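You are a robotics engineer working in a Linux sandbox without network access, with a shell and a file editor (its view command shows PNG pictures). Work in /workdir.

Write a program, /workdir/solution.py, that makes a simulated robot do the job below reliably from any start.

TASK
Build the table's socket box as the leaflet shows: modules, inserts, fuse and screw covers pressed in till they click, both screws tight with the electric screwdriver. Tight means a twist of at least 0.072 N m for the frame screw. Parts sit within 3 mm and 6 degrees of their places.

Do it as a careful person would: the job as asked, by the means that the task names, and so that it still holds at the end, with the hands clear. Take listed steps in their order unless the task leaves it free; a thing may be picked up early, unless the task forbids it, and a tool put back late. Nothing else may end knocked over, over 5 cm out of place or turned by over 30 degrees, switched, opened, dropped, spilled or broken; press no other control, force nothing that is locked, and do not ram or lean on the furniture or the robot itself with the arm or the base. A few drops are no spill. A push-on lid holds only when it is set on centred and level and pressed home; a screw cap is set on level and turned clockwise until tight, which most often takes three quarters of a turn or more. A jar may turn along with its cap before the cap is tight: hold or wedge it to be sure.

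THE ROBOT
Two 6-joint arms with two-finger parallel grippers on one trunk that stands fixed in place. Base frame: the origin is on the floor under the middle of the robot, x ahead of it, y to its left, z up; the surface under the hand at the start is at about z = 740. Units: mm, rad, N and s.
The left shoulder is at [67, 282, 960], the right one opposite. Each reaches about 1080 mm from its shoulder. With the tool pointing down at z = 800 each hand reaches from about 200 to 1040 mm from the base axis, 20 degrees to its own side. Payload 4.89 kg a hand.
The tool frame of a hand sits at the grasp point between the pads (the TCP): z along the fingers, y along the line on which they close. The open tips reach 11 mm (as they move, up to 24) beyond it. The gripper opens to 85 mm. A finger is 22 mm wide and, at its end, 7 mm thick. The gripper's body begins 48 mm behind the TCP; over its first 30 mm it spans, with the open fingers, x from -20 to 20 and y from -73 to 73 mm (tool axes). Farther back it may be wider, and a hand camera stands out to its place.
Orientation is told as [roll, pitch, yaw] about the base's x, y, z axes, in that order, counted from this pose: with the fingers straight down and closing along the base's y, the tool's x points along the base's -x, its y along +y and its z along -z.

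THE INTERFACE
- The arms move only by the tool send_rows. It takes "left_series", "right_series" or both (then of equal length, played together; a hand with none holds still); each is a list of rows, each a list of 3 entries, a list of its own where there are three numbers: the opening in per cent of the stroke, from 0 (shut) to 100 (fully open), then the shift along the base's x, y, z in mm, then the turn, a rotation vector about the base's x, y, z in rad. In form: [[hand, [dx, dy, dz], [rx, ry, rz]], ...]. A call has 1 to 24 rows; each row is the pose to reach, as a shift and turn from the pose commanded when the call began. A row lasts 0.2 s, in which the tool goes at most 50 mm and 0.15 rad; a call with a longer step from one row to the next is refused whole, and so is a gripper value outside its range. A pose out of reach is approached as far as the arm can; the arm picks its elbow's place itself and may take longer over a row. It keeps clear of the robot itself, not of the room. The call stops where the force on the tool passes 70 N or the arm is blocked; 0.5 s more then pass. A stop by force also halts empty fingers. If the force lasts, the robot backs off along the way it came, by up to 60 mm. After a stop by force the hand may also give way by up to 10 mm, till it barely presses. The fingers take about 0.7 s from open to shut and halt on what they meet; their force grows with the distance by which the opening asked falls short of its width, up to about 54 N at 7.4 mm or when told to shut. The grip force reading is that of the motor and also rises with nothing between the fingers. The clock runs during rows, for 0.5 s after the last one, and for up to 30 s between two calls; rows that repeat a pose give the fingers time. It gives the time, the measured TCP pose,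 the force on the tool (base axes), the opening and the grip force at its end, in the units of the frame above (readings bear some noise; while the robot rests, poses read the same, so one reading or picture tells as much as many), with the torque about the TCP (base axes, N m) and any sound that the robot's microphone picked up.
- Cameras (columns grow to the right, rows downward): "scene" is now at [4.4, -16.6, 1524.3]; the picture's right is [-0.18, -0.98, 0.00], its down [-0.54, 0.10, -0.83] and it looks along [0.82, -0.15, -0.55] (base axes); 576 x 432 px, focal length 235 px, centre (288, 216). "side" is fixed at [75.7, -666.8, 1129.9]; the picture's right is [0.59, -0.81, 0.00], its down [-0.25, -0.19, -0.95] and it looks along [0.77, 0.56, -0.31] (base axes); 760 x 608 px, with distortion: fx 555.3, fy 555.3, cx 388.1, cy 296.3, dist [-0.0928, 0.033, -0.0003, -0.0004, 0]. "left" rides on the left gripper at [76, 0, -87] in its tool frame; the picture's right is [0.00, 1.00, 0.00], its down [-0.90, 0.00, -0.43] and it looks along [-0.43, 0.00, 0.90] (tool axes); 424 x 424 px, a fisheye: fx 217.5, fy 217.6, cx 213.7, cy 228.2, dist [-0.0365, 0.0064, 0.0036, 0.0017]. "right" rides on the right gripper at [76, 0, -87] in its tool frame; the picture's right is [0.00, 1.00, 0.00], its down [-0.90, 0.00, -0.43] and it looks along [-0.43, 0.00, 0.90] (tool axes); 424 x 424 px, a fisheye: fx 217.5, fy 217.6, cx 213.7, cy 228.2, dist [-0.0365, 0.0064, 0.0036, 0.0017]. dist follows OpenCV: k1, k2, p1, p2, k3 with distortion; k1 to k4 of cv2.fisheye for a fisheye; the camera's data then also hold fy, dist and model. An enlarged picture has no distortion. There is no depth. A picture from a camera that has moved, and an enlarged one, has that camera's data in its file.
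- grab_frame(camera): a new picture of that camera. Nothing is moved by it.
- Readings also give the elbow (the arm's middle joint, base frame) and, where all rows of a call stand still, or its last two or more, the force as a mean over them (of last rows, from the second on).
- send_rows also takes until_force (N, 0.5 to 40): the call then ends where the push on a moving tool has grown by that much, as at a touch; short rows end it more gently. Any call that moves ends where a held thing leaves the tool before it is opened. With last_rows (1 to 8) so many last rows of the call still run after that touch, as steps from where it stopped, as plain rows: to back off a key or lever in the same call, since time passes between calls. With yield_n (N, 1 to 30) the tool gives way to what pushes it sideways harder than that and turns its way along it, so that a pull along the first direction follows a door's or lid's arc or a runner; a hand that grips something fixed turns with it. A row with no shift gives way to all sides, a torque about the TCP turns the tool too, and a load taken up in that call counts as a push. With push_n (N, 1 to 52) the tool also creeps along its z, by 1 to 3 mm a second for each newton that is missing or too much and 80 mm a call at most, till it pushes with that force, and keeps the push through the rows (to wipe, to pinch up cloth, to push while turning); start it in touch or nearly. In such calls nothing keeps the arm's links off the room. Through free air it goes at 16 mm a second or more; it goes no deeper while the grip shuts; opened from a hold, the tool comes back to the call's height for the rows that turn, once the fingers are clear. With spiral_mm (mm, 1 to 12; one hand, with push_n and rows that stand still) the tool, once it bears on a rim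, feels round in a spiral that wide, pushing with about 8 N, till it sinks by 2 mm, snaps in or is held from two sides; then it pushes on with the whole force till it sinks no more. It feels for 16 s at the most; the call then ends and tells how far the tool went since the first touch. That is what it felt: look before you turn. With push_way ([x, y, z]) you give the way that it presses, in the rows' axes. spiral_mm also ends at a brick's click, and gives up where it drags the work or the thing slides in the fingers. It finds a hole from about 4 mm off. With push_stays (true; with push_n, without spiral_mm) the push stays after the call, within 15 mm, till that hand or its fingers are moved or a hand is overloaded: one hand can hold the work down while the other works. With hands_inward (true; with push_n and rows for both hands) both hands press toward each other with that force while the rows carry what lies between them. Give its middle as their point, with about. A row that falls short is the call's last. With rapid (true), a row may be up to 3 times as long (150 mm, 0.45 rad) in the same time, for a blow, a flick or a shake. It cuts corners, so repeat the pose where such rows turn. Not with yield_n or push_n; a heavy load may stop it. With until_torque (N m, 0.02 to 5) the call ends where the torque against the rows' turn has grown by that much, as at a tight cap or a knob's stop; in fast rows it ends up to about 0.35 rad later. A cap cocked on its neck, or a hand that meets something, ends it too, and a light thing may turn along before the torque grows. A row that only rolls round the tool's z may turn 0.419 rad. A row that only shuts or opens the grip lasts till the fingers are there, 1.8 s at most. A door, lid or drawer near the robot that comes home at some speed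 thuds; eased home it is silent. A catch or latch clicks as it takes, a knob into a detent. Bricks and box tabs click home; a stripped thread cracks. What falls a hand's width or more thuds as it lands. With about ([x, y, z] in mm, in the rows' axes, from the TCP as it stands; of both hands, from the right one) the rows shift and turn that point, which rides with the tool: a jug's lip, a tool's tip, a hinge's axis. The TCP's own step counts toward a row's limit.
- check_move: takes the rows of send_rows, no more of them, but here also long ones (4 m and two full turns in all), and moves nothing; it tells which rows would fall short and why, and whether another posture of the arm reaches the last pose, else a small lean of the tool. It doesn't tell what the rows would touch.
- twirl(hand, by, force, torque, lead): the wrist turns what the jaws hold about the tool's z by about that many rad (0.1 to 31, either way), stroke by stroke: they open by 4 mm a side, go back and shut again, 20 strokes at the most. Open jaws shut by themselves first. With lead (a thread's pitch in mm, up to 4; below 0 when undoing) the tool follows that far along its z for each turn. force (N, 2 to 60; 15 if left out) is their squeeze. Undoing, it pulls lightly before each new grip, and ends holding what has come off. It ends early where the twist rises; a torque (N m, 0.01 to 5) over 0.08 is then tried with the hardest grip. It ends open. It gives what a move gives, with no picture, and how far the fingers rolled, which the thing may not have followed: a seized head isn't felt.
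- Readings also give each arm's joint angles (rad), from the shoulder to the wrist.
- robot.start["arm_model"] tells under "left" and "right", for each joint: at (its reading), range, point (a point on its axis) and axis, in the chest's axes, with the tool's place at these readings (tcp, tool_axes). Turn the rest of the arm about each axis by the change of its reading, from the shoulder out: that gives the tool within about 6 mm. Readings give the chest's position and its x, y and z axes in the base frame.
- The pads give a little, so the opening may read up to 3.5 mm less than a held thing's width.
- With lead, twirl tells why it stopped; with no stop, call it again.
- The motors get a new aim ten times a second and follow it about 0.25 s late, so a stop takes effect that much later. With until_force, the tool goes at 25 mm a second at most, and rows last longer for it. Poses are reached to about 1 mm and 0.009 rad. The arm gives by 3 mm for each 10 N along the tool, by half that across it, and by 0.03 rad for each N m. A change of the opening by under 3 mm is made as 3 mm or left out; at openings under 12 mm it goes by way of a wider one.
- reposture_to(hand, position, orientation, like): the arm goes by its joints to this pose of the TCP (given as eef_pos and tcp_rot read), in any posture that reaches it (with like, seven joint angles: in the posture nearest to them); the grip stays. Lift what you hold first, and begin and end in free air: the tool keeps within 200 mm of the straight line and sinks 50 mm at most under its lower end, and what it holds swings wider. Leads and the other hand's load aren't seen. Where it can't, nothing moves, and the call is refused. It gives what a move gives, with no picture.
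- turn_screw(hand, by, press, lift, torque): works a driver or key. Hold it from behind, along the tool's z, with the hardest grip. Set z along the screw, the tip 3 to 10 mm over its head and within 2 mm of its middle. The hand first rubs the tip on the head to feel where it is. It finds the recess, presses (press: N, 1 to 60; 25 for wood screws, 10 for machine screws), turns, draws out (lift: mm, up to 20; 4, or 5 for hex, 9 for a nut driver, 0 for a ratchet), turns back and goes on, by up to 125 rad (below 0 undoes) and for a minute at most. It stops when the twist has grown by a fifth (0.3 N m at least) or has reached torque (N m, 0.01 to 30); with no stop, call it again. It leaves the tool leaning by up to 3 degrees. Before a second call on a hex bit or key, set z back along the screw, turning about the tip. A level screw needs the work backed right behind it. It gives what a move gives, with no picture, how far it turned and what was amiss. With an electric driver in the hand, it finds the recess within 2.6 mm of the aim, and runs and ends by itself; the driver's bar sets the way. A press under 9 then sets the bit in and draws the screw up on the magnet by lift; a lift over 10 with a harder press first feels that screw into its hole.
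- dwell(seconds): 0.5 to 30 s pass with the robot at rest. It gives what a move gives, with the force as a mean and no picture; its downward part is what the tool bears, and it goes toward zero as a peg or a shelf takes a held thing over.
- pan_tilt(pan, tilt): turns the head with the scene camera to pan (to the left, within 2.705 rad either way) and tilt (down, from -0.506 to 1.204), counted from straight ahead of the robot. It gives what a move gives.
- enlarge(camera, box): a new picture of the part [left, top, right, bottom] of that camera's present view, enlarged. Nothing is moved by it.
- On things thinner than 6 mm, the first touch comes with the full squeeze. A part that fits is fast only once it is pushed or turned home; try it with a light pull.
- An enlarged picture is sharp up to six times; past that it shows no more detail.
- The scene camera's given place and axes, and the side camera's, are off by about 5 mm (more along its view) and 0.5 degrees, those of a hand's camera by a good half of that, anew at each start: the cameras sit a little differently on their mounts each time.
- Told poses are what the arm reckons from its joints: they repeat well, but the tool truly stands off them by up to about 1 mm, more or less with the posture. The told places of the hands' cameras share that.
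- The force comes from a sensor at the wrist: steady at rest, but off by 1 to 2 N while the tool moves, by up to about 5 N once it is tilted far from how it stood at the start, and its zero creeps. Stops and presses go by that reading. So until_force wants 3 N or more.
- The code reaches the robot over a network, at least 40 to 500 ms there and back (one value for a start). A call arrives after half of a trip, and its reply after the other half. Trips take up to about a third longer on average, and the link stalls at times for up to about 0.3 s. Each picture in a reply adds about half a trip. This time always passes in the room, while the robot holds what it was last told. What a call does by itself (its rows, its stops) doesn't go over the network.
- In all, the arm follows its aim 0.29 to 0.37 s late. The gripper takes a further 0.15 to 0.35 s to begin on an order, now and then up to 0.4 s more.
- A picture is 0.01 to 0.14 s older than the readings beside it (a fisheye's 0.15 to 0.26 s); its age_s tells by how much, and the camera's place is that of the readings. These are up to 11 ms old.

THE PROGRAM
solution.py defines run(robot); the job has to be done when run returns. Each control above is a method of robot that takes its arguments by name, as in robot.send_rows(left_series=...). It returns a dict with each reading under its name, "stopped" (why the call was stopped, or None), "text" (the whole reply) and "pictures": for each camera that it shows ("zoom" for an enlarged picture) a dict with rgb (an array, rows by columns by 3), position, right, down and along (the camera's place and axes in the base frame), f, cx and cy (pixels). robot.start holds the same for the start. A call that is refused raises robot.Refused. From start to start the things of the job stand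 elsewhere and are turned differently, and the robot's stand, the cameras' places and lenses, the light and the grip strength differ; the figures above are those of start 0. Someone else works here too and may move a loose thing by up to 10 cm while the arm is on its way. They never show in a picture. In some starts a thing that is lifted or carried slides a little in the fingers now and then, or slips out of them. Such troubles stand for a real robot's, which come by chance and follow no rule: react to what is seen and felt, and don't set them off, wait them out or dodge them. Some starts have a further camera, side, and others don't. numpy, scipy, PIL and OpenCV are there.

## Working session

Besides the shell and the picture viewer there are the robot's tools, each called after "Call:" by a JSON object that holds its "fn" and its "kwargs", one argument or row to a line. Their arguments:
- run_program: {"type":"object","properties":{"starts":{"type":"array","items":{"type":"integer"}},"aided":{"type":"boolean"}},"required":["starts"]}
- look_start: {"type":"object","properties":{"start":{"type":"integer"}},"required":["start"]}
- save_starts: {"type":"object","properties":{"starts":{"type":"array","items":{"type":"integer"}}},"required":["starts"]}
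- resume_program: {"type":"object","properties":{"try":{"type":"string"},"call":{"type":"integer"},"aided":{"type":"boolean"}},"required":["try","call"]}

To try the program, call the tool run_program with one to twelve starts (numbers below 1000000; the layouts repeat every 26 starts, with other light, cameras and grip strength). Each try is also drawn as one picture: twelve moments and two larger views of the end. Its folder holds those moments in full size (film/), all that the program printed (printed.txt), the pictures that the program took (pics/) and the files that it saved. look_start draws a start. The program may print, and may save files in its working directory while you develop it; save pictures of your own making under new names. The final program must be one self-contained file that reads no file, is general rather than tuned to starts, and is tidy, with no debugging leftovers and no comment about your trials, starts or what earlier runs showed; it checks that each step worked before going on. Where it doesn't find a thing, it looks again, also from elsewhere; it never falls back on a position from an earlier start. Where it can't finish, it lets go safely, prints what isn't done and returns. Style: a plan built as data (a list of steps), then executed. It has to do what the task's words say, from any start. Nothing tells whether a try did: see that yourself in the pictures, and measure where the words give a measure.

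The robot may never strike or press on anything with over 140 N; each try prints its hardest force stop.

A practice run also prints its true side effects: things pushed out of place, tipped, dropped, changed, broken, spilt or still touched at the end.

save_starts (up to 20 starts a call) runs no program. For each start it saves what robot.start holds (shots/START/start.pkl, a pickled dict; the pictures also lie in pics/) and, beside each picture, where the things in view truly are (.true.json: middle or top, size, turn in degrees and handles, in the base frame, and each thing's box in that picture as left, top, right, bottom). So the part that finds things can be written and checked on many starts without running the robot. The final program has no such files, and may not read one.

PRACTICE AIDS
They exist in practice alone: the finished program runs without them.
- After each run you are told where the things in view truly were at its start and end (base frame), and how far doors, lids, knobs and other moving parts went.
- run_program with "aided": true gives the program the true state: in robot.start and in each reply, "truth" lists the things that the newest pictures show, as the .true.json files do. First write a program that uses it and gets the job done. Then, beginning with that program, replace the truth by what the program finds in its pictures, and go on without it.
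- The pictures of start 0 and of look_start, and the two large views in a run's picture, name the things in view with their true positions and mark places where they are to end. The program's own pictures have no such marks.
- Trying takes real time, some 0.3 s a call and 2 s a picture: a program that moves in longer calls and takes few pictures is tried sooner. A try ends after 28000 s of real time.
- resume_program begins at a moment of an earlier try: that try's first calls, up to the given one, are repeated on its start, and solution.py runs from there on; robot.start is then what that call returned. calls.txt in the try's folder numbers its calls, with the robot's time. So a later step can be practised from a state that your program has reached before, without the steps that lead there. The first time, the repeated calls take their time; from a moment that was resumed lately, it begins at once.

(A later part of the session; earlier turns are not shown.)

```bash
cd /workdir && ls src dev runs | head -120 && wc -l src/*.py && cat src/05_dev.py src/10_geometry.py src/20_robot.py
```

```text
dev:
adj.py
base0.py
bench0.pkl
bench1.pkl
bench10.pkl
bench14.pkl
bench15.pkl
bench16.pkl
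bench17.pkl
bench3.pkl
bench6.pkl
bench9.pkl
c1.py
c2.py
colours.pkl
d.py
e1.py
e10.py
e11.py
e12.py
e13.py
e2.py
e3.py
e4.py
e5.py
e6.py
e7.py
e8.py
e9.py
ed.py
fing.pkl
found0.pkl
found1.pkl
found10.pkl
found14.pkl
found15.pkl
found16.pkl
found17.pkl
found3.pkl
found6.pkl
found9.pkl
geo.py
lay.py
lib.py
mk.sh
mont.py
r1.py
r2.py
res.sh
sim.py
survey0.pkl
survey1.pkl
survey10.pkl
survey14.pkl
survey15.pkl
survey16.pkl
survey17.pkl
survey3.pkl
survey6.pkl
survey9.pkl
t1.py
t10.py
t11.py
t12.py
t13.py
t14.py
t15.py
t16.py
t17.py
t18.py
t19.py
t2.py
t20.py
t21.py
t22.py
t23.py
t24.py
t25.py
t26.py
t27.py
t28.py
t3.py
t4.py
t5.py
t6.py
t7.py
t8.py
t9.py
x1.py

runs:
002_start1
003_start0
004_start0
005_start0
006_start2
007_start1
007_start10
007_start14
007_start17
007_start2
007_start3
007_start4
007_start8
008_start2
009_start2
010_start2
011_start2
012_start0
012_start1
012_start10
012_start14
012_start17
012_start2
012_start3
012_start4
012_start8
013_start0
013_start1
    70 src/05_dev.py
    92 src/10_geometry.py
   236 src/20_robot.py
   212 src/30_shapes.py
   256 src/35_parts.py
   397 src/40_vision.py
    73 src/50_motion.py
   203 src/55_bench.py
   171 src/60_grasp.py
   418 src/70_skills.py
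    61 src/80_plan.py
  2189 total
VERBOSE = 1
def note(text, level=1):
    if level <= VERBOSE: print(text)
def describe(m):
    def lean(t): return round(math.degrees(math.acos(min(1,-t[2,2])))*(1 if t[2,0]>=0 else -1))
    return f"{m.side[0]} w{m.grasp.widths:.0f} {lean(m.source@m.grasp.tools)}>{lean(m.target@m.grasp.tools)} c{m.cost:.1f}"+("" if m.arrives else f" via {m.target[:2,3].round(0)} z{m.target[2,2]:.0f}")
SHOTS = []
def shot(label, view, shape, guess, place):
    import pickle
    p = view.picture
    im = cv2.resize((255 * (p.rgb / 255.) ** 0.75).astype('u1'), None, fx=1.5, fy=1.5, interpolation=cv2.INTER_CUBIC)
    pts, ac, w = view.outline(shape, place)
    for q, ww in zip(p.project(pts), w):
        cv2.circle(im, tuple(np.round(((q + .5) * 1.5 - .5) * 8).astype(int)), 7, (255, 255, 0) if ww > 0.5 else (0, 255, 255), -1, cv2.LINE_AA, 3)
    im = np.ascontiguousarray(im[::-1, ::-1]); n = len(SHOTS); SHOTS.append(label)
    cv2.putText(im, f'{n} {label}', (4, 22), 0, 0.75, (0, 255, 255), 2)
    cv2.imwrite(f'd{n:03d}.jpg', im[:, :, ::-1], [cv2.IMWRITE_JPEG_QUALITY, 85])
    pickle.dump(dict(label=label, picture=dict(rgb=p.rgb, place=p.place, f=p.f, centre=p.centre, tool=p.tool, opening=p.opening, table=p.table),
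                     blockers=(view.blockers.poses, view.blockers.halves), edges=shape.edges.astype('f4'), spots=shape.spots.astype('f4'), colours=shape.colours,
                     boxes=(shape.boxes.poses, shape.boxes.halves), guess=guess, place=place), open(f'd{n:03d}.pkl', 'wb'))
    return n
def note(text, level=1):
    open('trace.txt', 'a').write(text + '\n')
    if level <= VERBOSE: print(text)
def trace(arm, goal, rows, options):
    note(f"      {arm.side[0]} n{len(rows)} d{np.round(rows[-1][1], 1)} at {arm.tool[:3, 3].round(1)} err {(arm.tool - goal)[:3, 3].round(2)} {(1000 * turn_vector(arm.tool[:3, :3] @ goal[:3, :3].T)).round(0)} F{arm.force.round(0)} w{arm.opening} {options or ''} {arm.stopped or ''} {[l for l in arm.text.splitlines() if l.startswith('heard')] or ''}", 9)
class Counting:
    def __init__(s, robot, n=0): s._r, s.n, s.start, s.Refused, s.last = robot, n, robot.start, robot.Refused, robot.start
    def __getattr__(s, name):
        f = getattr(s._r, name)
        def g(**k):
            r = f(**k); s.n += 1; s.last = r
            for t in r.get('truth') or []: TRUTH[t['name'] + str(t.get('id', ''))] = t
            return r
        return g
TRUTH = {}
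def checkpoint(b, label):
    import pickle
    n = b.arms['left'].robot.n
    st = dict(things={k: (None if t.base is None else getattr(t.base, 'name', None) or t.base.side, t.seat) for k, t in b.things.items()},
              arms={s: {k: (v.name if k == 'held' and v else v) for k, v in a.__dict__.items() if k != 'robot'} for s, a in b.arms.items()},
              on_table=b.top.on_table, n=n, head=dict(b.head.whole.__dict__), flags={k: {f: v for f, v in t.__dict__.items() if f not in ('kind', 'base', 'seat')} for k, t in b.things.items()})
    pickle.dump(st, open(f'ck{n}.pkl', 'wb')); note(f'ck {n} {label}', 2)
def restore(robot, run, n):
    import pickle, glob
    st = pickle.load(open(glob.glob(f'/workdir/runs/{run}*/ck{n}.pkl')[-1], 'rb'))
    robot = Counting(robot, n)
    b = Bench.__new__(Bench); b.things = {k: Thing(k) for k in THINGS}; b.arms = {}
    for s, d in st['arms'].items():
        a = b.arms[s] = Arm.__new__(Arm); a.__dict__.update(d); a.robot = robot; a.heard = ''; a.torque = getattr(a, 'torque', np.zeros(3)); a.held = a.held and b.things[a.held]
    for k, (base, seat) in st['things'].items():
        b[k].base, b[k].seat = base and (b.things.get(base) or b.arms[base]), seat
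    for k, f in st.get('flags', {}).items(): b[k].__dict__.update(f)
    import re
    lay = int(re.search(r'start(\d+)', glob.glob(f'/workdir/runs/{run}*')[-1]).group(1))
    b.head = Head.__new__(Head); b.head.robot = robot
    if 'head' in st: b.head.whole = st['head']
    else:
        lens = pickle.load(open(f'/workdir/shots/{lay}/start.pkl', 'rb'))['pictures']['scene']
        b.head.whole = Picture(np.asarray(lens["rgb"]), camera_place(lens), lens["f"], np.array([lens["cx"], lens["cy"]]))
    if isinstance(b.head.whole, dict): b.head.whole = Picture(**b.head.whole)
    b.top = TopView.__new__(TopView); b.top.on_table = st['on_table']
    return b
def true_of(arm, thing, place):
    ts = arm.robot.last.get('truth') or []
    ts = [t for t in ts if 'centre' in t]
    if not ts: return ''
    t = min(ts, key=lambda t: np.linalg.norm(np.array(t['centre']) - place[:3, 3]))
    d = np.array(t['centre']) - place[:3, 3]
    return f"true-est {d.round(1)} tilt {t.get('tilt')}/{np.degrees(np.arccos(np.clip(place[2, 2], -1, 1))):.0f}" if np.linalg.norm(d) < 25 else ''
import itertools
import math
from collections import Counter
from contextlib import suppress
from dataclasses import astuple, dataclass, field
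from functools import lru_cache

import cv2
import numpy as np
from scipy.spatial.transform import Rotation

cv2.setNumThreads(1)

# ----------------------------------------------------------------------------
# Geometry: poses are 4 x 4 matrices in the base frame, in mm and rad
# ----------------------------------------------------------------------------

X, Y, Z = np.eye(3)
TABLE = 740.0


class Trouble(Exception):
    """A step did not go as planned; the caller may look again and retry."""


def unit(v):
    v = np.asarray(v, float)
    return v / np.maximum(np.linalg.norm(v, axis=-1, keepdims=True), 1e-12)


def turn(vector):
    return Rotation.from_rotvec(np.asarray(vector, float)).as_matrix()


def turn_vector(matrix):
    return Rotation.from_matrix(matrix).as_rotvec()


def pose(position=(0, 0, 0), axes=None):
    position = np.asarray(position, float)
    axes = np.eye(3) if axes is None else np.asarray(axes, float)
    out = np.zeros(np.broadcast_shapes(position.shape[:-1], axes.shape[:-2]) + (4, 4))
    out[..., :3, :3], out[..., :3, 3], out[..., 3, 3] = axes, position, 1
    return out


def inverse(t):
    back = np.swapaxes(t[..., :3, :3], -1, -2)
    return pose(-(back @ t[..., :3, 3:])[..., 0], back)


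def apply(t, points):
    return np.asarray(points, float) @ np.swapaxes(t[..., :3, :3], -1, -2) + t[..., None, :3, 3]


def point_of(t, point):
    return t[..., :3, :3] @ np.asarray(point, float) + t[..., :3, 3]


def shifted(t, shift):
    return pose(t[..., :3, 3] + shift, t[..., :3, :3])


def twisted(t, twist, pivot):
    """The pose t, turned about the pivot and shifted; twist = (shift, turn)."""
    spin = turn(twist[3:])
    return pose(spin @ (t[:3, 3] - pivot) + pivot + twist[:3], spin @ t[:3, :3])


def between(a, b, share):
    """The pose that lies this share of the way from a to b."""
    twist = np.concatenate([b[:3, 3] - a[:3, 3], turn_vector(b[:3, :3] @ a[:3, :3].T)])
    return twisted(a, share * twist, a[:3, 3])


def gap(a, b):
    """Distance and angle between two poses."""
    return (np.linalg.norm(a[:3, 3] - b[:3, 3]),
            np.linalg.norm(turn_vector(a[:3, :3] @ b[:3, :3].T)))


def heading(angle):
    return np.stack([np.cos(angle), np.sin(angle), np.zeros_like(angle)], -1)


def tool_axes(closing, pointing):
    """Tool axes from the fingers' closing line and the way they point."""
    closing, pointing = np.broadcast_arrays(unit(closing), unit(pointing))
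    return np.stack([np.cross(closing, pointing), closing, pointing], -1)


DOWN = tool_axes(Y, -Z)


# ----------------------------------------------------------------------------
# The robot: kinematics, body, motion and cameras
# ----------------------------------------------------------------------------

SIDES = {"right": 1.0, "left": -1.0}
ARM_BASE = np.array([60.0, -420.0, 960.0])      # of the right arm; the left is its mirror image
UPPER_ARM, FOREARM, SIDE_STEP, WRIST_LINK, TOOL_LENGTH = 425.0, 392.0, 134.0, 100.0, 242.0
MAX_STRETCH, MAX_ROLL = 808.0, 2.95
STROKE, PAD_HALF = 85.0, 11.0


def tip_length(opening):
    """How far the finger tips reach beyond the TCP at this opening."""
    return math.sqrt(57.15 ** 2 - (opening / 2 - 5.5) ** 2) - 32.3


class Posture:
    """The arm's posture for one or many tool poses, elbow up and wrist ahead."""

    def __init__(self, side, tools):
        flip = np.array([1, SIDES[side], 1])
        pointing, back = tools[..., :3, 2] * flip, tools[..., :3, 0] * flip
        wrist = tools[..., :3, 3] * flip - TOOL_LENGTH * pointing - ARM_BASE
        radius = np.maximum(np.hypot(wrist[..., 0], wrist[..., 1]), SIDE_STEP + 1)
        swing = np.arctan2(wrist[..., 1], wrist[..., 0]) - np.arcsin(SIDE_STEP / radius)
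        ahead, inward = heading(swing), heading(swing + math.pi / 2)
        link = unit(np.cross(pointing, inward))
        knuckle = wrist - WRIST_LINK * link
        out, up = (knuckle * ahead).sum(-1), knuckle[..., 2]
        self.stretch = np.hypot(out, up)
        cosine = (UPPER_ARM ** 2 + self.stretch ** 2 - FOREARM ** 2) / (2 * UPPER_ARM * self.stretch)
        lift = np.arctan2(up, out) + np.arccos(np.clip(cosine, -1, 1))
        elbow = UPPER_ARM * (np.cos(lift)[..., None] * ahead + np.sin(lift)[..., None] * Z)
        self.roll = np.arctan2(-(back * np.cross(pointing, link)).sum(-1), -(back * link).sum(-1))
        pitch = np.arctan2(link[..., 2], (link * ahead).sum(-1))
        self.ok = ((self.stretch < MAX_STRETCH) & (out > 180) & (np.abs(self.roll) < MAX_ROLL)
                   & (np.abs((pointing * inward).sum(-1)) < 0.9) & (pitch > -1.1) & (pitch < 1.5))
        forearm_end = knuckle - SIDE_STEP * inward
        joints = [wrist, wrist - 30 * pointing, wrist - 50 * link, knuckle + 25 * inward,
                  knuckle - 20 * inward, knuckle - 75 * inward]
        joints += [forearm_end + (elbow - forearm_end) * k for k in (0, 0.12, 0.24, 0.36, 0.5)]
        self.centres = (np.stack(joints, -2) + ARM_BASE) * flip
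        self.radii = np.array([45, 45, 45, 50, 50, 50, 52, 50, 50, 50, 50.0])


def rolled_tools(side, positions, pointings, rolls):
    """Tool poses from their places, the way they point and the last joint's angle."""
    pointings = unit(pointings)
    tools = pose(positions, tool_axes(np.cross(pointings, X + 0.3 * Z), pointings))
    extra = (rolls - Posture(side, tools).roll) * SIDES[side]
    return tools @ pose(axes=turn(extra[..., None] * Z))


@lru_cache(None)
def hand_balls(opening):
    """The gripper as balls (x, y, z, radius) in the tool frame; the first 28 are the pads."""
    half, tip, balls = opening / 2, tip_length(opening), []
    for sign in (-1, 1):
        for y in (half + 1.5, half + 5.5):
            balls += [(x, sign * y, tip - 1.5, 1.5) for x in (-9.9, 0, 9.9)]
            balls += [(x, sign * y, tip - z, 1.5) for x in (-9.9, 9.9) for z in (10, 20)]
    crank = 0.56 - math.asin((half - 5.5) / 57.15)
    coupler = np.linspace((half + 25.5, tip - 51), (30.6 + 31.8 * math.cos(crank), 31.8 * math.sin(crank) - 83.3), 5)
    for sign in (-1, 1):
        balls += [(x, sign * (half + 8), tip - z, 5) for x in (-5, 5) for z in (11, 21, 31)]
        balls += [(x, sign * (half + 7.5), tip - 44.5, 8) for x in (-13, 0, 13)]
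        balls += [(x, sign * y, z, 10) for x in (-7, 7) for y, z in coupler]
    balls += [(0, 0, -72, 24), (0, -24, -80, 22), (0, 24, -80, 22), (-42, 0, -98, 21)]
    balls += [(0, 0, z, 42) for z in (-128, -160, -195)]
    balls += [(82, 0, -98, 23), (52, 0, -113, 12)]
    return np.array(balls, float)


@dataclass
class Picture:
    """An undistorted picture; `place` is the camera's pose (x right, y down, z along)."""
    rgb: np.ndarray
    place: np.ndarray
    f: float
    centre: np.ndarray
    tool: np.ndarray = None         # the pose and opening of the hand that took it
    opening: float = STROKE
    table: np.ndarray = None        # the table's colour as this camera sees it
    cache: dict = field(default_factory=dict)

    @property
    def eye(self):
        return self.place[:3, 3]

    def project(self, points):
        local = (np.asarray(points, float) - self.eye) @ self.place[:3, :3]
        return self.f * local[..., :2] / np.maximum(local[..., 2:], 1.0) + self.centre

    def on_level(self, pixels, z):
        """Where the rays of these pixels meet the height z."""
        flat = (np.asarray(pixels, float) - self.centre) / self.f
        rays = np.concatenate([flat, np.ones(flat.shape[:-1] + (1,))], -1) @ self.place[:3, :3].T
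        return self.eye + rays * (z - self.eye[2]) / np.minimum(rays[..., 2:], -1e-3)

    def inside(self, pixels, border=3):
        size = np.array(self.rgb.shape[1::-1])
        return ((pixels >= border) & (pixels < size - 1 - border)).all(-1)

    def scale(self, point):
        """Pixels to the millimetre at this point."""
        return self.f / max((point - self.eye) @ self.place[:3, 2], 1.0)


def camera_place(data):
    axes = np.stack([data["right"], data["down"], data["along"]], 1)
    return pose(data["position"], Rotation.from_matrix(axes).as_matrix())


class Arm:
    """One arm, with its gripper and its camera."""

    def __init__(self, robot, side):
        self.robot, self.side = robot, side
        self.lens = robot.start["pictures"][side]
        self.asked_opening = STROKE
        self.heard = ""
        self._read(robot.start)
        self.aim, self.readings = self.tool, 1
        self.mount = inverse(self.tool) @ camera_place(self.lens)
        self.camera_fix = np.eye(4)         # from the told to the true place of the camera
        self.table = None                   # the table's colour as this camera sees it
        self.held = None                    # the thing between the fingers

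    @property
    def place(self):
        return self.tool

    def _read(self, reply):
        get = lambda name: reply[f"{self.side}_{name}"]
        self.tool = pose(get("eef_pos"), Rotation.from_euler("xyz", get("tcp_rot")).as_matrix() @ DOWN)
        self.force, self.torque = np.array(get("wrist_force")), np.array(get("wrist_torque"))
        self.opening = get("grip_width")
        self.stopped, self.text = reply["stopped"], reply["text"]
        self.heard += "".join(line for line in reply["text"].split("\n") if line.startswith("heard"))

    def call(self, control, **arguments):
        self._read(getattr(self.robot, control)(**arguments))

    def send(self, tools, **options):
        """Plays these tool poses as rows; False if the call was stopped."""
        for first in range(0, len(tools), 20):
            part = tools[first:first + 20]
            rows = [[round(100 * self.asked_opening / STROKE, 2),
                     (t[:3, 3] - self.aim[:3, 3]).round(3).tolist(),
                     turn_vector(t[:3, :3] @ self.aim[:3, :3].T).round(5).tolist()] for t in part]
            self.call("send_rows", **{f"{self.side}_series": rows}, **options)
            trace(self, part[-1], rows, options)
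            # The commanded pose isn't told: the readings since the last stop are averaged for it.
            distance, angle = gap(part[-1], self.tool)
            lost = self.stopped or "push_n" in options or distance > 2.5 or angle > 0.03
            self.readings = 1 if lost else min(self.readings + 1, 6)
            self.aim = between(part[-1], self.tool, 1 / self.readings)
            if self.stopped:
                return False
        return True

    def line(self, goal, step=30.0, **options):
        """Moves straight to the goal, by rows of at most `step` mm."""
        distance, angle = gap(goal, self.aim)
        count = max(1, math.ceil(distance / step), math.ceil(angle / 0.12))
        return self.send([between(self.aim, goal, (k + 1) / count) for k in range(count)] + [goal], **options)

    def reach(self, goal, step=10.0):
        """Moves straight to the goal, also out of a push, in which the arm has given way."""
        for _ in range(6):
            if not self.line(goal, step) and (self.held or "left the tool" not in self.stopped):
                break
            if gap(goal, self.tool)[0] < 2.5:
                return
        raise Trouble(f"the {self.side} arm did not get through ({self.stopped})")

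    def rise(self, height, step=10.0):
        self.reach(shifted(self.aim, height * Z), step)

    def feel(self, depth, step=1.5, force=4.0):
        """Goes gently down by `depth` mm; True if it touched something on the way."""
        return not self.line(shifted(self.aim, -depth * Z), step, until_force=force)

    def touch(self, depth, step=1.5, force=3.0):
        """The tool's height where it meets something within `depth` mm, felt till that repeats; else None."""
        goal, lowest = shifted(self.aim, -depth * Z), np.inf
        while not self.line(goal, step, until_force=force) or self.tool[2, 3] > goal[2, 3] + 2.5:
            if self.tool[2, 3] > lowest - 0.5:
                return min(lowest, self.tool[2, 3])
            lowest, step = self.tool[2, 3], 0.6
        return None

    def push(self, force, rows=5, **options):
        """Presses straight down with this force."""
        self.send([self.aim] * rows, push_n=force, push_way=[0, 0, -1], **options)

    def grip(self, opening):
        """Opens or shuts the fingers, and gives the width that they come to."""
        self.asked_opening = float(np.clip(opening, 0, STROKE))
        self.send([self.aim])
        return self.opening

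    def camera(self, tool):
        return tool @ self.mount @ self.camera_fix

    def photo(self, point, radius):
        """An enlarged picture of the ball with this radius round the point."""
        local = point_of(inverse(self.camera(self.tool)), point)
        angle = math.atan2(math.hypot(*local[:2]), local[2])
        half = np.clip(self.lens["f"] * math.atan(radius / np.linalg.norm(local)), 36, 110)
        away = min(self.lens["f"] * angle * (1 - 0.035 * angle ** 2), 215 - 1.3 * half)
        spot = away * unit(local[:2]) + [self.lens["cx"], self.lens["cy"]]
        spot = np.clip(spot, half, np.array(self.lens["rgb"].shape[1::-1]) - half)
        box = [int(v) for v in (*(spot - half), *(spot + half))]
        data = self.robot.enlarge(camera=self.side, box=box)["pictures"]["zoom"]
        return Picture(np.asarray(data["rgb"]), self.camera(self.tool), data["f"],
                       np.array([data["cx"], data["cy"]]) - 0.5, self.tool, self.opening, self.table)


class Head:
    """The head's camera, which is never turned."""

    def __init__(self, robot):
        self.robot, lens = robot, robot.start["pictures"]["scene"]
        self.whole = Picture(np.asarray(lens["rgb"]), camera_place(lens), lens["f"], np.array([lens["cx"], lens["cy"]]))

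    def photo(self, point, arm):
        """An enlarged picture of what lies round the point, where this arm works."""
        half = np.array([44, 33])
        spot = np.clip(self.whole.project(point), half, self.whole.rgb.shape[1::-1] - half)
        data = self.robot.enlarge(camera="scene", box=[int(v) for v in (*(spot - half), *(spot + half))])["pictures"]["zoom"]
        rgb = np.asarray(data["rgb"])
        return Picture(rgb, camera_place(data), data["f"], np.array([data["cx"], data["cy"]]) - 0.5,
                       arm.tool, arm.opening, np.median(rgb[::4, ::4], (0, 1)) + 3)
```

```bash
cd /workdir && cat src/30_shapes.py src/35_parts.py
```

```text
# ----------------------------------------------------------------------------
# Shapes: the edges, colours and bulk of things, in their own frames
# ----------------------------------------------------------------------------

class Boxes:
    """Solid boxes, which block the view and the way."""

    def __init__(self, poses=(), halves=()):
        self.poses, self.halves = np.reshape(poses, (-1, 4, 4)), np.reshape(halves, (-1, 3))

    @staticmethod
    def between(low, high, axes=None):
        box = Boxes(pose(np.add(low, high) / 2), np.abs(np.subtract(high, low)) / 2)
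        return box.moved(pose(axes=axes))

    def __add__(self, other):
        return Boxes(np.concatenate([self.poses, other.poses]), np.concatenate([self.halves, other.halves]))

    def moved(self, t):
        return Boxes(t @ self.poses, self.halves)

    def grown(self, by):
        return Boxes(self.poses, np.maximum(self.halves + by, 0.01))

    def corners(self):
        signs = np.array(list(itertools.product((-1, 1), repeat=3)))
        return apply(self.poses, self.halves[:, None] * signs)

    def points(self, spacing=16.0):
        """Points throughout the boxes, their corners among them."""
        grids = [itertools.product(*(np.linspace(-h, h, 2 + int(2 * h / spacing)) for h in half)) for half in self.halves]
        return np.vstack([apply(box, list(points)) for box, points in zip(self.poses, grids)])

    def near(self, points, distance):
        """Those boxes that may come within this distance of the points."""
        points, corners = np.reshape(points, (-1, 3)), self.corners()
        keep = ((corners.min(1) < points.max(0) + distance) & (corners.max(1) > points.min(0) - distance)).all(1)
        return Boxes(self.poses[keep], self.halves[keep])

    def distance(self, points, limit=70.0):
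        """From each point to the nearest box, up to the limit; below zero inside one."""
        flat = points.reshape(-1, 3)
        least = np.array(np.broadcast_to(limit, points.shape[:-1]), float).ravel()
        close, corners = np.arange(len(flat)), self.corners()
        for k in np.argsort(-corners[..., 2].max(1)):
            low, high, box = corners[k].min(0), corners[k].max(0), self.poses[k]
            some = close = close[flat[close, 2] - least[close] < high[2]]
            for axis in (1, 0):
                some = some[np.abs(flat[some, axis] - box[axis, 3]) < (high - low)[axis] / 2 + least[some]]
            beyond = np.abs((flat[some] - box[:3, 3]) @ box[:3, :3]) - self.halves[k]
            outside = np.linalg.norm(np.maximum(beyond, 0), axis=1)
            least[some] = np.minimum(least[some], outside + np.minimum(beyond.max(1), 0))
        return least.reshape(points.shape[:-1])

    def hide(self, points, eye):
        """Which of the points are hidden from the eye."""
        if not len(self.poses) or not len(points):
            return np.zeros(len(points), bool)
        back = inverse(self.poses)
        start = apply(back, points)
        rays = point_of(back, eye)[:, None] - start
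        rays = np.where(np.abs(rays) < 1e-9, 1e-9, rays)
        middle, spread = -start / rays, self.halves[:, None] / np.abs(rays)
        enter, leave = (middle - spread).max(-1), (middle + spread).min(-1)
        return ((enter < leave) & (leave > 0) & (enter < 1)).any(0)


def rectangle(half_x, half_y, x=0.0, y=0.0):
    return np.array([(-half_x, -half_y), (half_x, -half_y), (half_x, half_y), (-half_x, half_y)]) + (x, y)


def circle(radius, x=0.0, y=0.0):
    """A polygon whose sides touch the circle at their middles."""
    corners = heading(np.arange(24) * math.tau / 24)[:, :2]
    return corners * radius / math.cos(math.pi / 24) + (x, y)


def within(outline, point, margin):
    return cv2.pointPolygonTest(np.float32(outline), (float(point[0]), float(point[1])), True) > margin


class Shape:
    """A thing as the camera and the fingers meet it.

    edges: rows of the centre of the rounding (3), the direction (3), the normals of the two
    faces (3 each), the rounding's radius, and how clear the edge is when both faces show.
    spots: rows of a point on the surface (3) and its normal (3); colours: what each looks like.
    tells: the point, normal and colour of those spots that show which way round it lies.
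    """

    def __init__(self, spacing):
        self.spacing = spacing
        self.edges, self.spots, self.colours = np.zeros((0, 14)), np.zeros((0, 6)), np.zeros(0, "U12")
        self.boxes, self.tells = Boxes(), []

    @property
    def middle(self):
        return (self.edges[:, :3].min(0) + self.edges[:, :3].max(0)) / 2

    @property
    def size(self):
        return np.linalg.norm(np.ptp(self.edges[:, :3], axis=0))

    def edge(self, a, b, first, second, rounding=0.0, crease=None, inset=0.0):
        a, b, first, second = (np.asarray(v, float) for v in (a, b, first, second))
        length, way = np.linalg.norm(b - a) - 2 * inset, unit(b - a)
        count = max(1, round(length / self.spacing))
        start = a + inset * way - rounding * (first + second) / (1 + first @ second)
        crease = 1 / (1 + 3 * rounding ** 2) if crease is None else crease
        rows = [[*(start + way * length * (k + 0.5) / count), *way, *first, *second, rounding, crease]
                for k in range(count)]
        self.edges = np.vstack([self.edges, rows])
        return self

    def spot(self, point, normal, colour):
        self.spots = np.vstack([self.spots, [*point, *normal]])
        self.colours = np.append(self.colours, colour)
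        return self

    def tell(self, point, normal, colour):
        self.tells.append((np.array(point, float), normal, colour))
        return self

    @staticmethod
    def sides(outline, z):
        corners = np.column_stack([outline, np.full(len(outline), z)])
        return [(a, b, unit(np.cross(b - a, Z))) for a, b in zip(corners, np.roll(corners, -1, 0))]

    def rim(self, outline, z, up=1, outward=1, rounding=0.0):
        """The edge round a level face, or (outward -1) round a hole or (0) a print on it."""
        for a, b, normal in self.sides(outline, z):
            self.edge(a, b, up * Z, outward * normal if outward else up * Z, rounding,
                      inset=0 if len(outline) > 20 else rounding + 0.3)
        return self

    def face(self, outline, z, colour, up=1, margin=1.0):
        low, high = outline.min(0) + 1.5 * margin, outline.max(0) - 1.5 * margin
        counts = np.maximum(((high - low) / (2 * self.spacing)).round().astype(int) + 1, 2)
        for point in itertools.product(*map(np.linspace, low, high, counts)):
            if within(outline, point, margin / 2):
                self.spot((*point, z), up * Z, colour)
        return self

    def walls(self, outline, low, high, colour, rounding=0.0):
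        sides = self.sides(outline, 0)
        for (a, b, normal), (_, _, following) in zip(sides, sides[1:] + sides[:1]):
            if np.cross(normal, following)[2] > 0:
                self.edge(b + low * Z, b + high * Z, normal, following, rounding, inset=rounding + 0.3)
            count = max(1, round(np.linalg.norm(b - a) / (4 * self.spacing)))
            for k, level in itertools.product(range(count if colour else 0), (0.3, 0.7)):
                self.spot(a + (b - a) * (k + 0.5) / count + (low + level * (high - low)) * Z, normal, colour)
        return self

    def prism(self, outline, low, high, colour, rounding=0.0):
        self.rim(outline, high, 1, 1, rounding).rim(outline, low, -1, 1, rounding)
        self.face(outline, high, colour).face(outline, low, colour, -1)
        return self.walls(outline, low, high, colour, rounding)

    def solid(self, low, high, axes=None):
        self.boxes += Boxes.between(low, high, axes)
        return self

    def block(self, half_x, half_y, low, high, colour, rounding=0.0):
        self.prism(rectangle(half_x, half_y), low, high, colour, rounding)
        return self.solid((-half_x, -half_y, low), (half_x, half_y, high))

    def turned(self, profile, colour):
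        """A body of revolution about z; the profile gives (radius, z) from the bottom up."""
        profile = np.array(profile, float)
        normals = unit(np.diff(profile, axis=0)[:, ::-1] * (1, -1))
        for (radius, z), below, above in zip(profile[1:], normals, normals[1:]):
            bend = below[0] * above[1] - below[1] * above[0]
            for a, b, out in self.sides(circle(radius), z) if bend > 0 else ():
                self.edge(a, b, below[0] * out + below[1] * Z, above[0] * out + above[1] * Z, crease=bend ** 4)
        for (radius, low), (upper, high), normal in zip(profile, profile[1:], normals):
            count = round(math.hypot(upper - radius, high - low) / (2 * self.spacing))
            for k, out in itertools.product((np.arange(count) + 0.5) / max(count, 1), heading(np.arange(10) * 0.628)):
                self.spot((radius + k * (upper - radius)) * out + (low + k * (high - low)) * Z,
                          normal[0] * out + normal[1] * Z, colour)
            for angle in np.arange(4) * math.pi / 2 if radius == upper else ():
                first, second = heading(angle), heading(angle + math.pi / 2)
                corner = radius * (first + second)
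                self.edge(corner + low * Z, corner + high * Z, first, second, radius, crease=0, inset=0.2)
                self.solid((-0.92 * radius, -0.38 * radius, low), (0.92 * radius, 0.38 * radius, high),
                           turn(angle / 2 * Z))
        return self

    def blank(self, outline, z):
        """Leaves open what this part of the top face looks like."""
        keep = [normal_z < 0.9 or abs(height - z) > 4 or not within(outline, (x, y), -1)
                for x, y, height, _, _, normal_z in self.spots]
        self.spots, self.colours = self.spots[keep], self.colours[keep]
        return self

    def mark(self, outline, z, colour=None, hole=False):
        """A print on the top face, or a hole in it."""
        self.blank(outline, z).rim(outline, z, outward=-1 if hole else 0)
        return self.face(outline, z, colour) if colour else self

    def add(self, other, place):
        """Takes in another shape, which stands at this place."""
        for name in ("edges", "spots"):
            rows = getattr(other, name).copy()
            for first in range(0, min(12, rows.shape[1]), 3):
                rows[:, first:first + 3] = rows[:, first:first + 3] @ place[:3, :3].T
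            rows[:, :3] += place[:3, 3]
            setattr(self, name, np.vstack([getattr(self, name), rows]))
        self.colours = np.concatenate([self.colours, other.colours])
        self.boxes += other.boxes.moved(place)
        return self


# ----------------------------------------------------------------------------
# The parts. Each stands in its own frame as it does in the finished box:
# x to the right as seen from the FRONT label, z up, the origin in its middle
# ----------------------------------------------------------------------------

BAYS = 49.0 * (np.arange(6) - 2.5)
SCREW_X, POCKET_X, FUSE_X, SLOT_X = 155.0, 10.5, 11.0, 173.5
RECESS = 2.8        # how deep the driver's bit goes into a screw's head
LEFT_INSERTS = {"grey carrier": "blue insert", "beige carrier": "purple insert"}


def housing_shape():
    end = np.array([(179, -28), (179, -10.5), (173.5, -10.5), (173.5, -15.5), (164.5, -15.5),
                    (164.5, 15.5), (173.5, 15.5), (173.5, 10.5), (179, 10.5), (179, 28)])
    outline = np.vstack([end, -end])
    shape = Shape(2.0).solid((-179, -28, -20), (179, 28, -12))
    for a, b, normal in shape.sides(outline, 20):
        shape.edge(a, b, Z, normal, inset=0.3)
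    shape.walls(rectangle(179, 28), -20, 20, None).face(outline, 20, "aluminium")
    for x in BAYS:
        shape.mark(rectangle(23, 23, x), 20, "aluminium", hole=True)
    for x in BAYS[1:] - 24.5:
        shape.solid((x - 1.5, -28, -20), (x + 1.5, 28, 20))
    for sign in (-1, 1):
        shape.mark(circle(2.7, sign * SCREW_X), 20, hole=True)
        shape.solid((-179, sign * 23, -20), (179, sign * 28, 20))
        shape.solid((sign * 145.5, -28, -20), (sign * 179, 28, 20))
    for x in (-139, -145, -133, -87, -81, -75):
        shape.tell((x, -28, 2.5), -Y, "yellow").tell((-x, 28, 2.5), Y, "not yellow")
    return shape


def frame_shape():
    shape = Shape(2.0).prism(rectangle(179, 28), -5.5, 5.5, "black", 0.6)
    window = rectangle(146.5, 23.4)
    shape.mark(window, 5.5, hole=True).rim(window, -5.5, -1, -1)
    for sign in (-1, 1):
        shape.mark(circle(3.25, sign * SCREW_X), 5.5, hole=True)
        shape.solid((-179, sign * 23.4, -5.5), (179, sign * 28, 5.5))
        shape.solid((sign * 146.5, -28, -5.5), (sign * 179, 28, 5.5))
        for x in np.linspace(-140, 140, 40):
            shape.spot((x, sign * 25.6, 5.5), Z, "black")
    return shape


def module_shape(colour):
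    shape, top, foot = Shape(2.0), rectangle(22.5, 22.5), rectangle(22.2, 22.2)
    shape.rim(top, 22, rounding=0.3).face(top, 22, colour).walls(top, -6.5, 22, colour, 0.3)
    shape.rim(foot, -22, -1, 1, 1.8).face(foot, -22, colour, -1).walls(foot, -22, -6.5, colour, 1.8)
    return shape.solid((-22.2, -22.2, -22), (22.2, 22.2, 6)).solid((-22.5, -22.5, -6.5), (22.5, 22.5, 22))


def switch_shape():
    shape = module_shape("black").mark(rectangle(7, 13, -10.3), 25, "red")
    return shape.mark(circle(6.5, FUSE_X), 22, hole=True).solid((-17.3, -13, 22), (-3.3, 13, 25))


def mains_shape():
    shape = module_shape("white").mark(circle(19.5), 22, "white", hole=True)
    shape.boxes = Boxes.between((-22.2, -22.2, -22), (22.2, 22.2, 6.5))
    for angle in np.arange(4) * math.pi / 2:
        shape.solid((19.5, -22.5, -6.5), (22.5, 22.5, 22), turn(angle * Z))
        shape.solid((19.5, -8, 6.5), (23.5, 8, 22), turn((angle + math.pi / 4) * Z))
        shape.tell(9.5 * heading(angle) + 6.5 * Z, Z, "white" if angle % math.pi else "hole")
    return shape


def charger_shape():
    shape = module_shape("teal")
    for y in (-7.7, 7.7):
        shape.mark(rectangle(8, 3, 0, y), 22, "not teal").tell((0, y, 22), Z, "not teal").tell((y, 0, 22), Z, "teal")
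    return shape


def carrier_shape(colour):
    shape = module_shape(colour)
    for x in (-POCKET_X, POCKET_X):
        shape.mark(rectangle(7.95, 8.95, x), 22, "hole", hole=True)
    return shape


def tee_shape(colour):
    half = np.array([(-8.5, -15), (-0.5, -15), (-0.5, -10), (8.5, -10)])
    shape = Shape(1.2).prism(np.vstack([half, half[::-1] * (1, -1)]), -13, 13, colour, 1.0)
    return shape.solid((-8.5, -15, -13), (-0.5, 15, 13)).solid((-0.5, -10, -13), (8.5, 10, 13))


def insert_shape(colour):
    shape = Shape(1.2).block(7.5, 8.5, -13, 13, colour, 1.3).blank(rectangle(6, 7), 13)
    for x, y in rectangle(1.0, 1.5):
        shape.tell((x, y, 13), Z, "not " + colour).tell((x, y, -13), -Z, colour)
    return shape


def fuse_shape():
    shape = Shape(1.2).turned([(2.7, -12), (4.7, -12), (6, -10.2), (6, 13), (5, 14), (0, 14)], "orange")
    shape.turned([(0, -14), (1.7, -14), (2.7, -13), (2.7, -12)], "steel")
    for x, y in rectangle(0.8, 0.8):
        shape.tell((x, y, 14), Z, "orange").tell((x, y, -14), -Z, "not orange")
    return shape


def screw_shape():
    profile = [(0, -10), (1.6, -10), (2.4, -9), (2.4, 5.8), (4.5, 5.8), (4.5, 8.5), (3.5, 9.5), (0, 9.5)]
    return Shape(0.8).turned(profile, "steel")


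def cover_shape():
    return Shape(0.8).turned([(0, -5), (7.6, -5), (7.6, -1.71), (7.7, -1.7), (7.7, 3.5), (4.6, 4.6), (0, 5)], "white")


def finger_shape():
    """The two pads of the open gripper, in the tool frame."""
    shape, tip = Shape(1.0), tip_length(STROKE)
    for sign in (-1, 1):
        inner, strip, outer = (sign * (STROKE / 2 + y) for y in (0.44, 2.03, 7.1))
        root = tip - 37.03
        shape.edge((-PAD_HALF, inner, root), (-PAD_HALF, inner, tip - 7), -X, -sign * Y)
        for y in (strip, outer):
            shape.edge((PAD_HALF, y, root), (PAD_HALF, y, tip - 7), X, X)
        shape.edge((PAD_HALF, strip, root), (PAD_HALF, outer, root), X, X, inset=0.5)
        shape.edge((PAD_HALF, inner, tip), (PAD_HALF, outer, tip), X, Z, 4.03, crease=0, inset=0.8)
    return shape


def leaflet_shape():
    """The lower part of the leaning leaflet; x runs along its foot."""
    back = turn(-0.44 * X)
    sheet = Shape(8.0).edge((-210, 0, 0), (210, 0, 0), -Y, -Y)
    for x in (-210, 210):
        sheet.edge((x, 0, 0), (x, 0, 100), -Y, -Y)
    for x, z in itertools.product(np.linspace(-200, 200, 25), (6, 20, 35)):
        sheet.spot((x, 0, z), -Y, "white")
    shape = Shape(8.0).add(sheet, pose(axes=back)).solid((-212, 0, 0), (212, 60, 297), back)
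    return shape.solid((-212, 50, 0), (212, 200, 20))


def block_shape():
    shape = Shape(3.0).block(57, 17.5, -7.5, 7.5, "wood")
    for x, radius in ((-41.3, 2.7), (0, 2.7), (41.3, 6.3)):
        shape.mark(circle(radius, x), 7.5, hole=True)
    return shape


def stand_shape():
    return Shape(3.0).block(52.5, 35, -35, 35, "wood", 0.3).mark(circle(5.3), 35, hole=True)


BIT = 112.5      # how far the tip of the driver's bit lies under its body


def driver_shape():
    """The electric screwdriver, from the tip of its bit; the red end of its bar points along -y."""
    shape = Shape(2.0).block(20.9, 20.9, BIT, BIT + 108, "orange", 5.7)
    shape.turned([(3, BIT - 25), (6.3, BIT - 25), (14.4, BIT - 16.5), (14.4, BIT)], "black")
    shape.turned([(3, 7.5), (3, BIT - 25)], "steel").solid((-0.5, -0.5, 0), (0.5, 0.5, 7.5))
    return shape.add(Shape(1.5).block(4, 10, BIT - 13.7, BIT - 5.3, "red", 0.6), pose([0, -21, 0]))


@dataclass
class Hold:
    """Two faces to grip: how far apart, where (a box between them), and how much of them (mm2)."""
    closing: np.ndarray
    width: float
    low: tuple
    high: tuple
    area: float
    cost: float = 0.0


UPRIGHT, ON_ITS_BACK, ON_ITS_SIDE = np.eye(3), turn(math.pi / 2 * Y), turn(math.pi / 2 * X)
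END_FOR_END, SCREW_REST = turn(math.pi * X), turn(math.radians(81) * Y)


@dataclass(eq=False)
class Kind:
    """One kind of part."""
    shape: Shape
    symmetry: int = 1           # how many turns about its z leave it the same; 0 if it is round
    holds: tuple = ()
    rests: tuple = (UPRIGHT,)   # the ways in which it may be set down, the usual one first
    twin: np.ndarray = None     # a turn after which it looks much the same, but for its tells
    sink: float = 0.0           # how far it goes down from the rim of its place till it is home
    guided: float = 0.0         # how far of that the fingers must take it
    tops: tuple = ()            # the points at which it is pressed home
    pressing: float = 0.0       # the opening of the fingers that press it
    clicks: bool = True
    seen: float = 0.5           # the least score of a picture that shows it

    def height(self, axes):
        """How high its origin is above the table when it rests with these axes."""
        edges = self.shape.edges
        rounded = edges[:, :3] @ axes[2] - edges[:, 12] * np.linalg.norm(np.cross(edges[:, 3:6], axes[2]), axis=1)
        return -min(rounded.min(), (self.shape.boxes.corners() @ axes[2]).min())

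    def rested(self, place):
        """The pose nearest to this one in which it lies still on the table."""
        ups = np.vstack([rest[2] @ self.alike()[:, :3, :3] for rest in self.rests]) @ place[:3, :3].T
        up = ups[ups[:, 2].argmax()]
        axes = turn(unit(np.cross(up, Z)) * math.acos(min(up[2], 1))) @ place[:3, :3]
        return pose([*place[:2, 3], TABLE + self.height(axes)], axes)

    def swing(self, place):
        """By how much its heading may have been mistaken."""
        if self.symmetry == 0 and abs(place[2, 2]) > 0.9:
            return 0.0
        return math.pi if self.shape.size < 150 else 16 / self.shape.size

    def alike(self):
        """The turns that leave it the same."""
        count = self.symmetry or 24
        return pose(axes=turn(np.arange(count)[:, None] * math.tau / count * Z))


def module(shape, symmetry=2, top=22.0, pressing=0.0):
    holds = (Hold(Y, 45, (-22, 0, -6), (22, 0, 22), 280), Hold(X, 45, (0, -22, -6), (0, 22, 22), 280))
    return Kind(shape, symmetry, holds, twin=turn(math.pi / 2 * Z), sink=32, guided=16, tops=(top * Z,), pressing=pressing)


def tee(colour):
    holds = (Hold(X, 17, (0, -9, -12), (0, 9, 12), 170), Hold(Y, 30, (-8, 0, -12), (-1, 0, 12), 80, 0.1))
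    return Kind(tee_shape(colour), 1, holds, sink=26, guided=10, tops=(13 * Z,), clicks=False)


def insert(colour):
    holds = (Hold(Y, 17, (-7, 0, -12), (7, 0, 12), 130), Hold(X, 15, (0, -8, -12), (0, 8, 12), 140),
             Hold(Z, 26, (-7, -8, 0), (7, 8, 0), 150))
    return Kind(insert_shape(colour), 2, holds, (ON_ITS_BACK, UPRIGHT), END_FOR_END, sink=23, guided=9, tops=(13 * Z,))


KINDS = {
    "leaflet": Kind(leaflet_shape()),
    "stand": Kind(stand_shape(), 2),
    "block": Kind(block_shape()),
    "driver": Kind(driver_shape(), 1, (Hold(X, 42, (0, -15, BIT + 62), (0, 15, BIT + 102), 600),), sink=65.5, guided=65.5),
    "housing": Kind(housing_shape(), 1, twin=turn(math.pi * Z),
                    holds=(Hold(Y, 56, (-11, 0, -18), (11, 0, 20), 550), Hold(X, 3, (0, -12, -5), (0, 12, 20), 300, 0.5))),
    "frame": Kind(frame_shape(), 2, (Hold(Y, 56, (-11, 0, -5), (11, 0, 5), 200),
                                     Hold(Y, 4.6, (-11, 25.7, -5), (11, 25.7, 5), 200)),
                  sink=12, guided=12, tops=((-168, 0, 5.5), (168, 0, 5.5)), clicks=False),
    "switch": module(switch_shape(), 1, pressing=32),
    "mains": module(mains_shape(), top=6.5),
    "charger": module(charger_shape()),
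    "grey carrier": module(carrier_shape("grey")),
    "beige carrier": module(carrier_shape("beige")),
    "inlet": tee("black"),
    "grommet": tee("red"),
    "fuse": Kind(fuse_shape(), 0, (Hold(Y, 12, (0, 0, -10), (0, 0, 13), 11),), (ON_ITS_BACK,), END_FOR_END,
                 sink=22, guided=8, tops=(14 * Z,)),
    "cover": Kind(cover_shape(), 0, (Hold(Y, 15.4, (-1, 0, -2), (1, 0, 3), 18),), sink=3.7, guided=3.7, tops=(5 * Z,)),
    "screw": Kind(screw_shape(), 0, (Hold(Y, 9, (-1.5, 0, 5.5), (1.5, 0, 8.5), 16),), (SCREW_REST,),
                  sink=11.6, guided=4, seen=0.4),
    **{f"{colour} insert": insert(colour) for colour in ("blue", "yellow", "purple", "green")},
}
```

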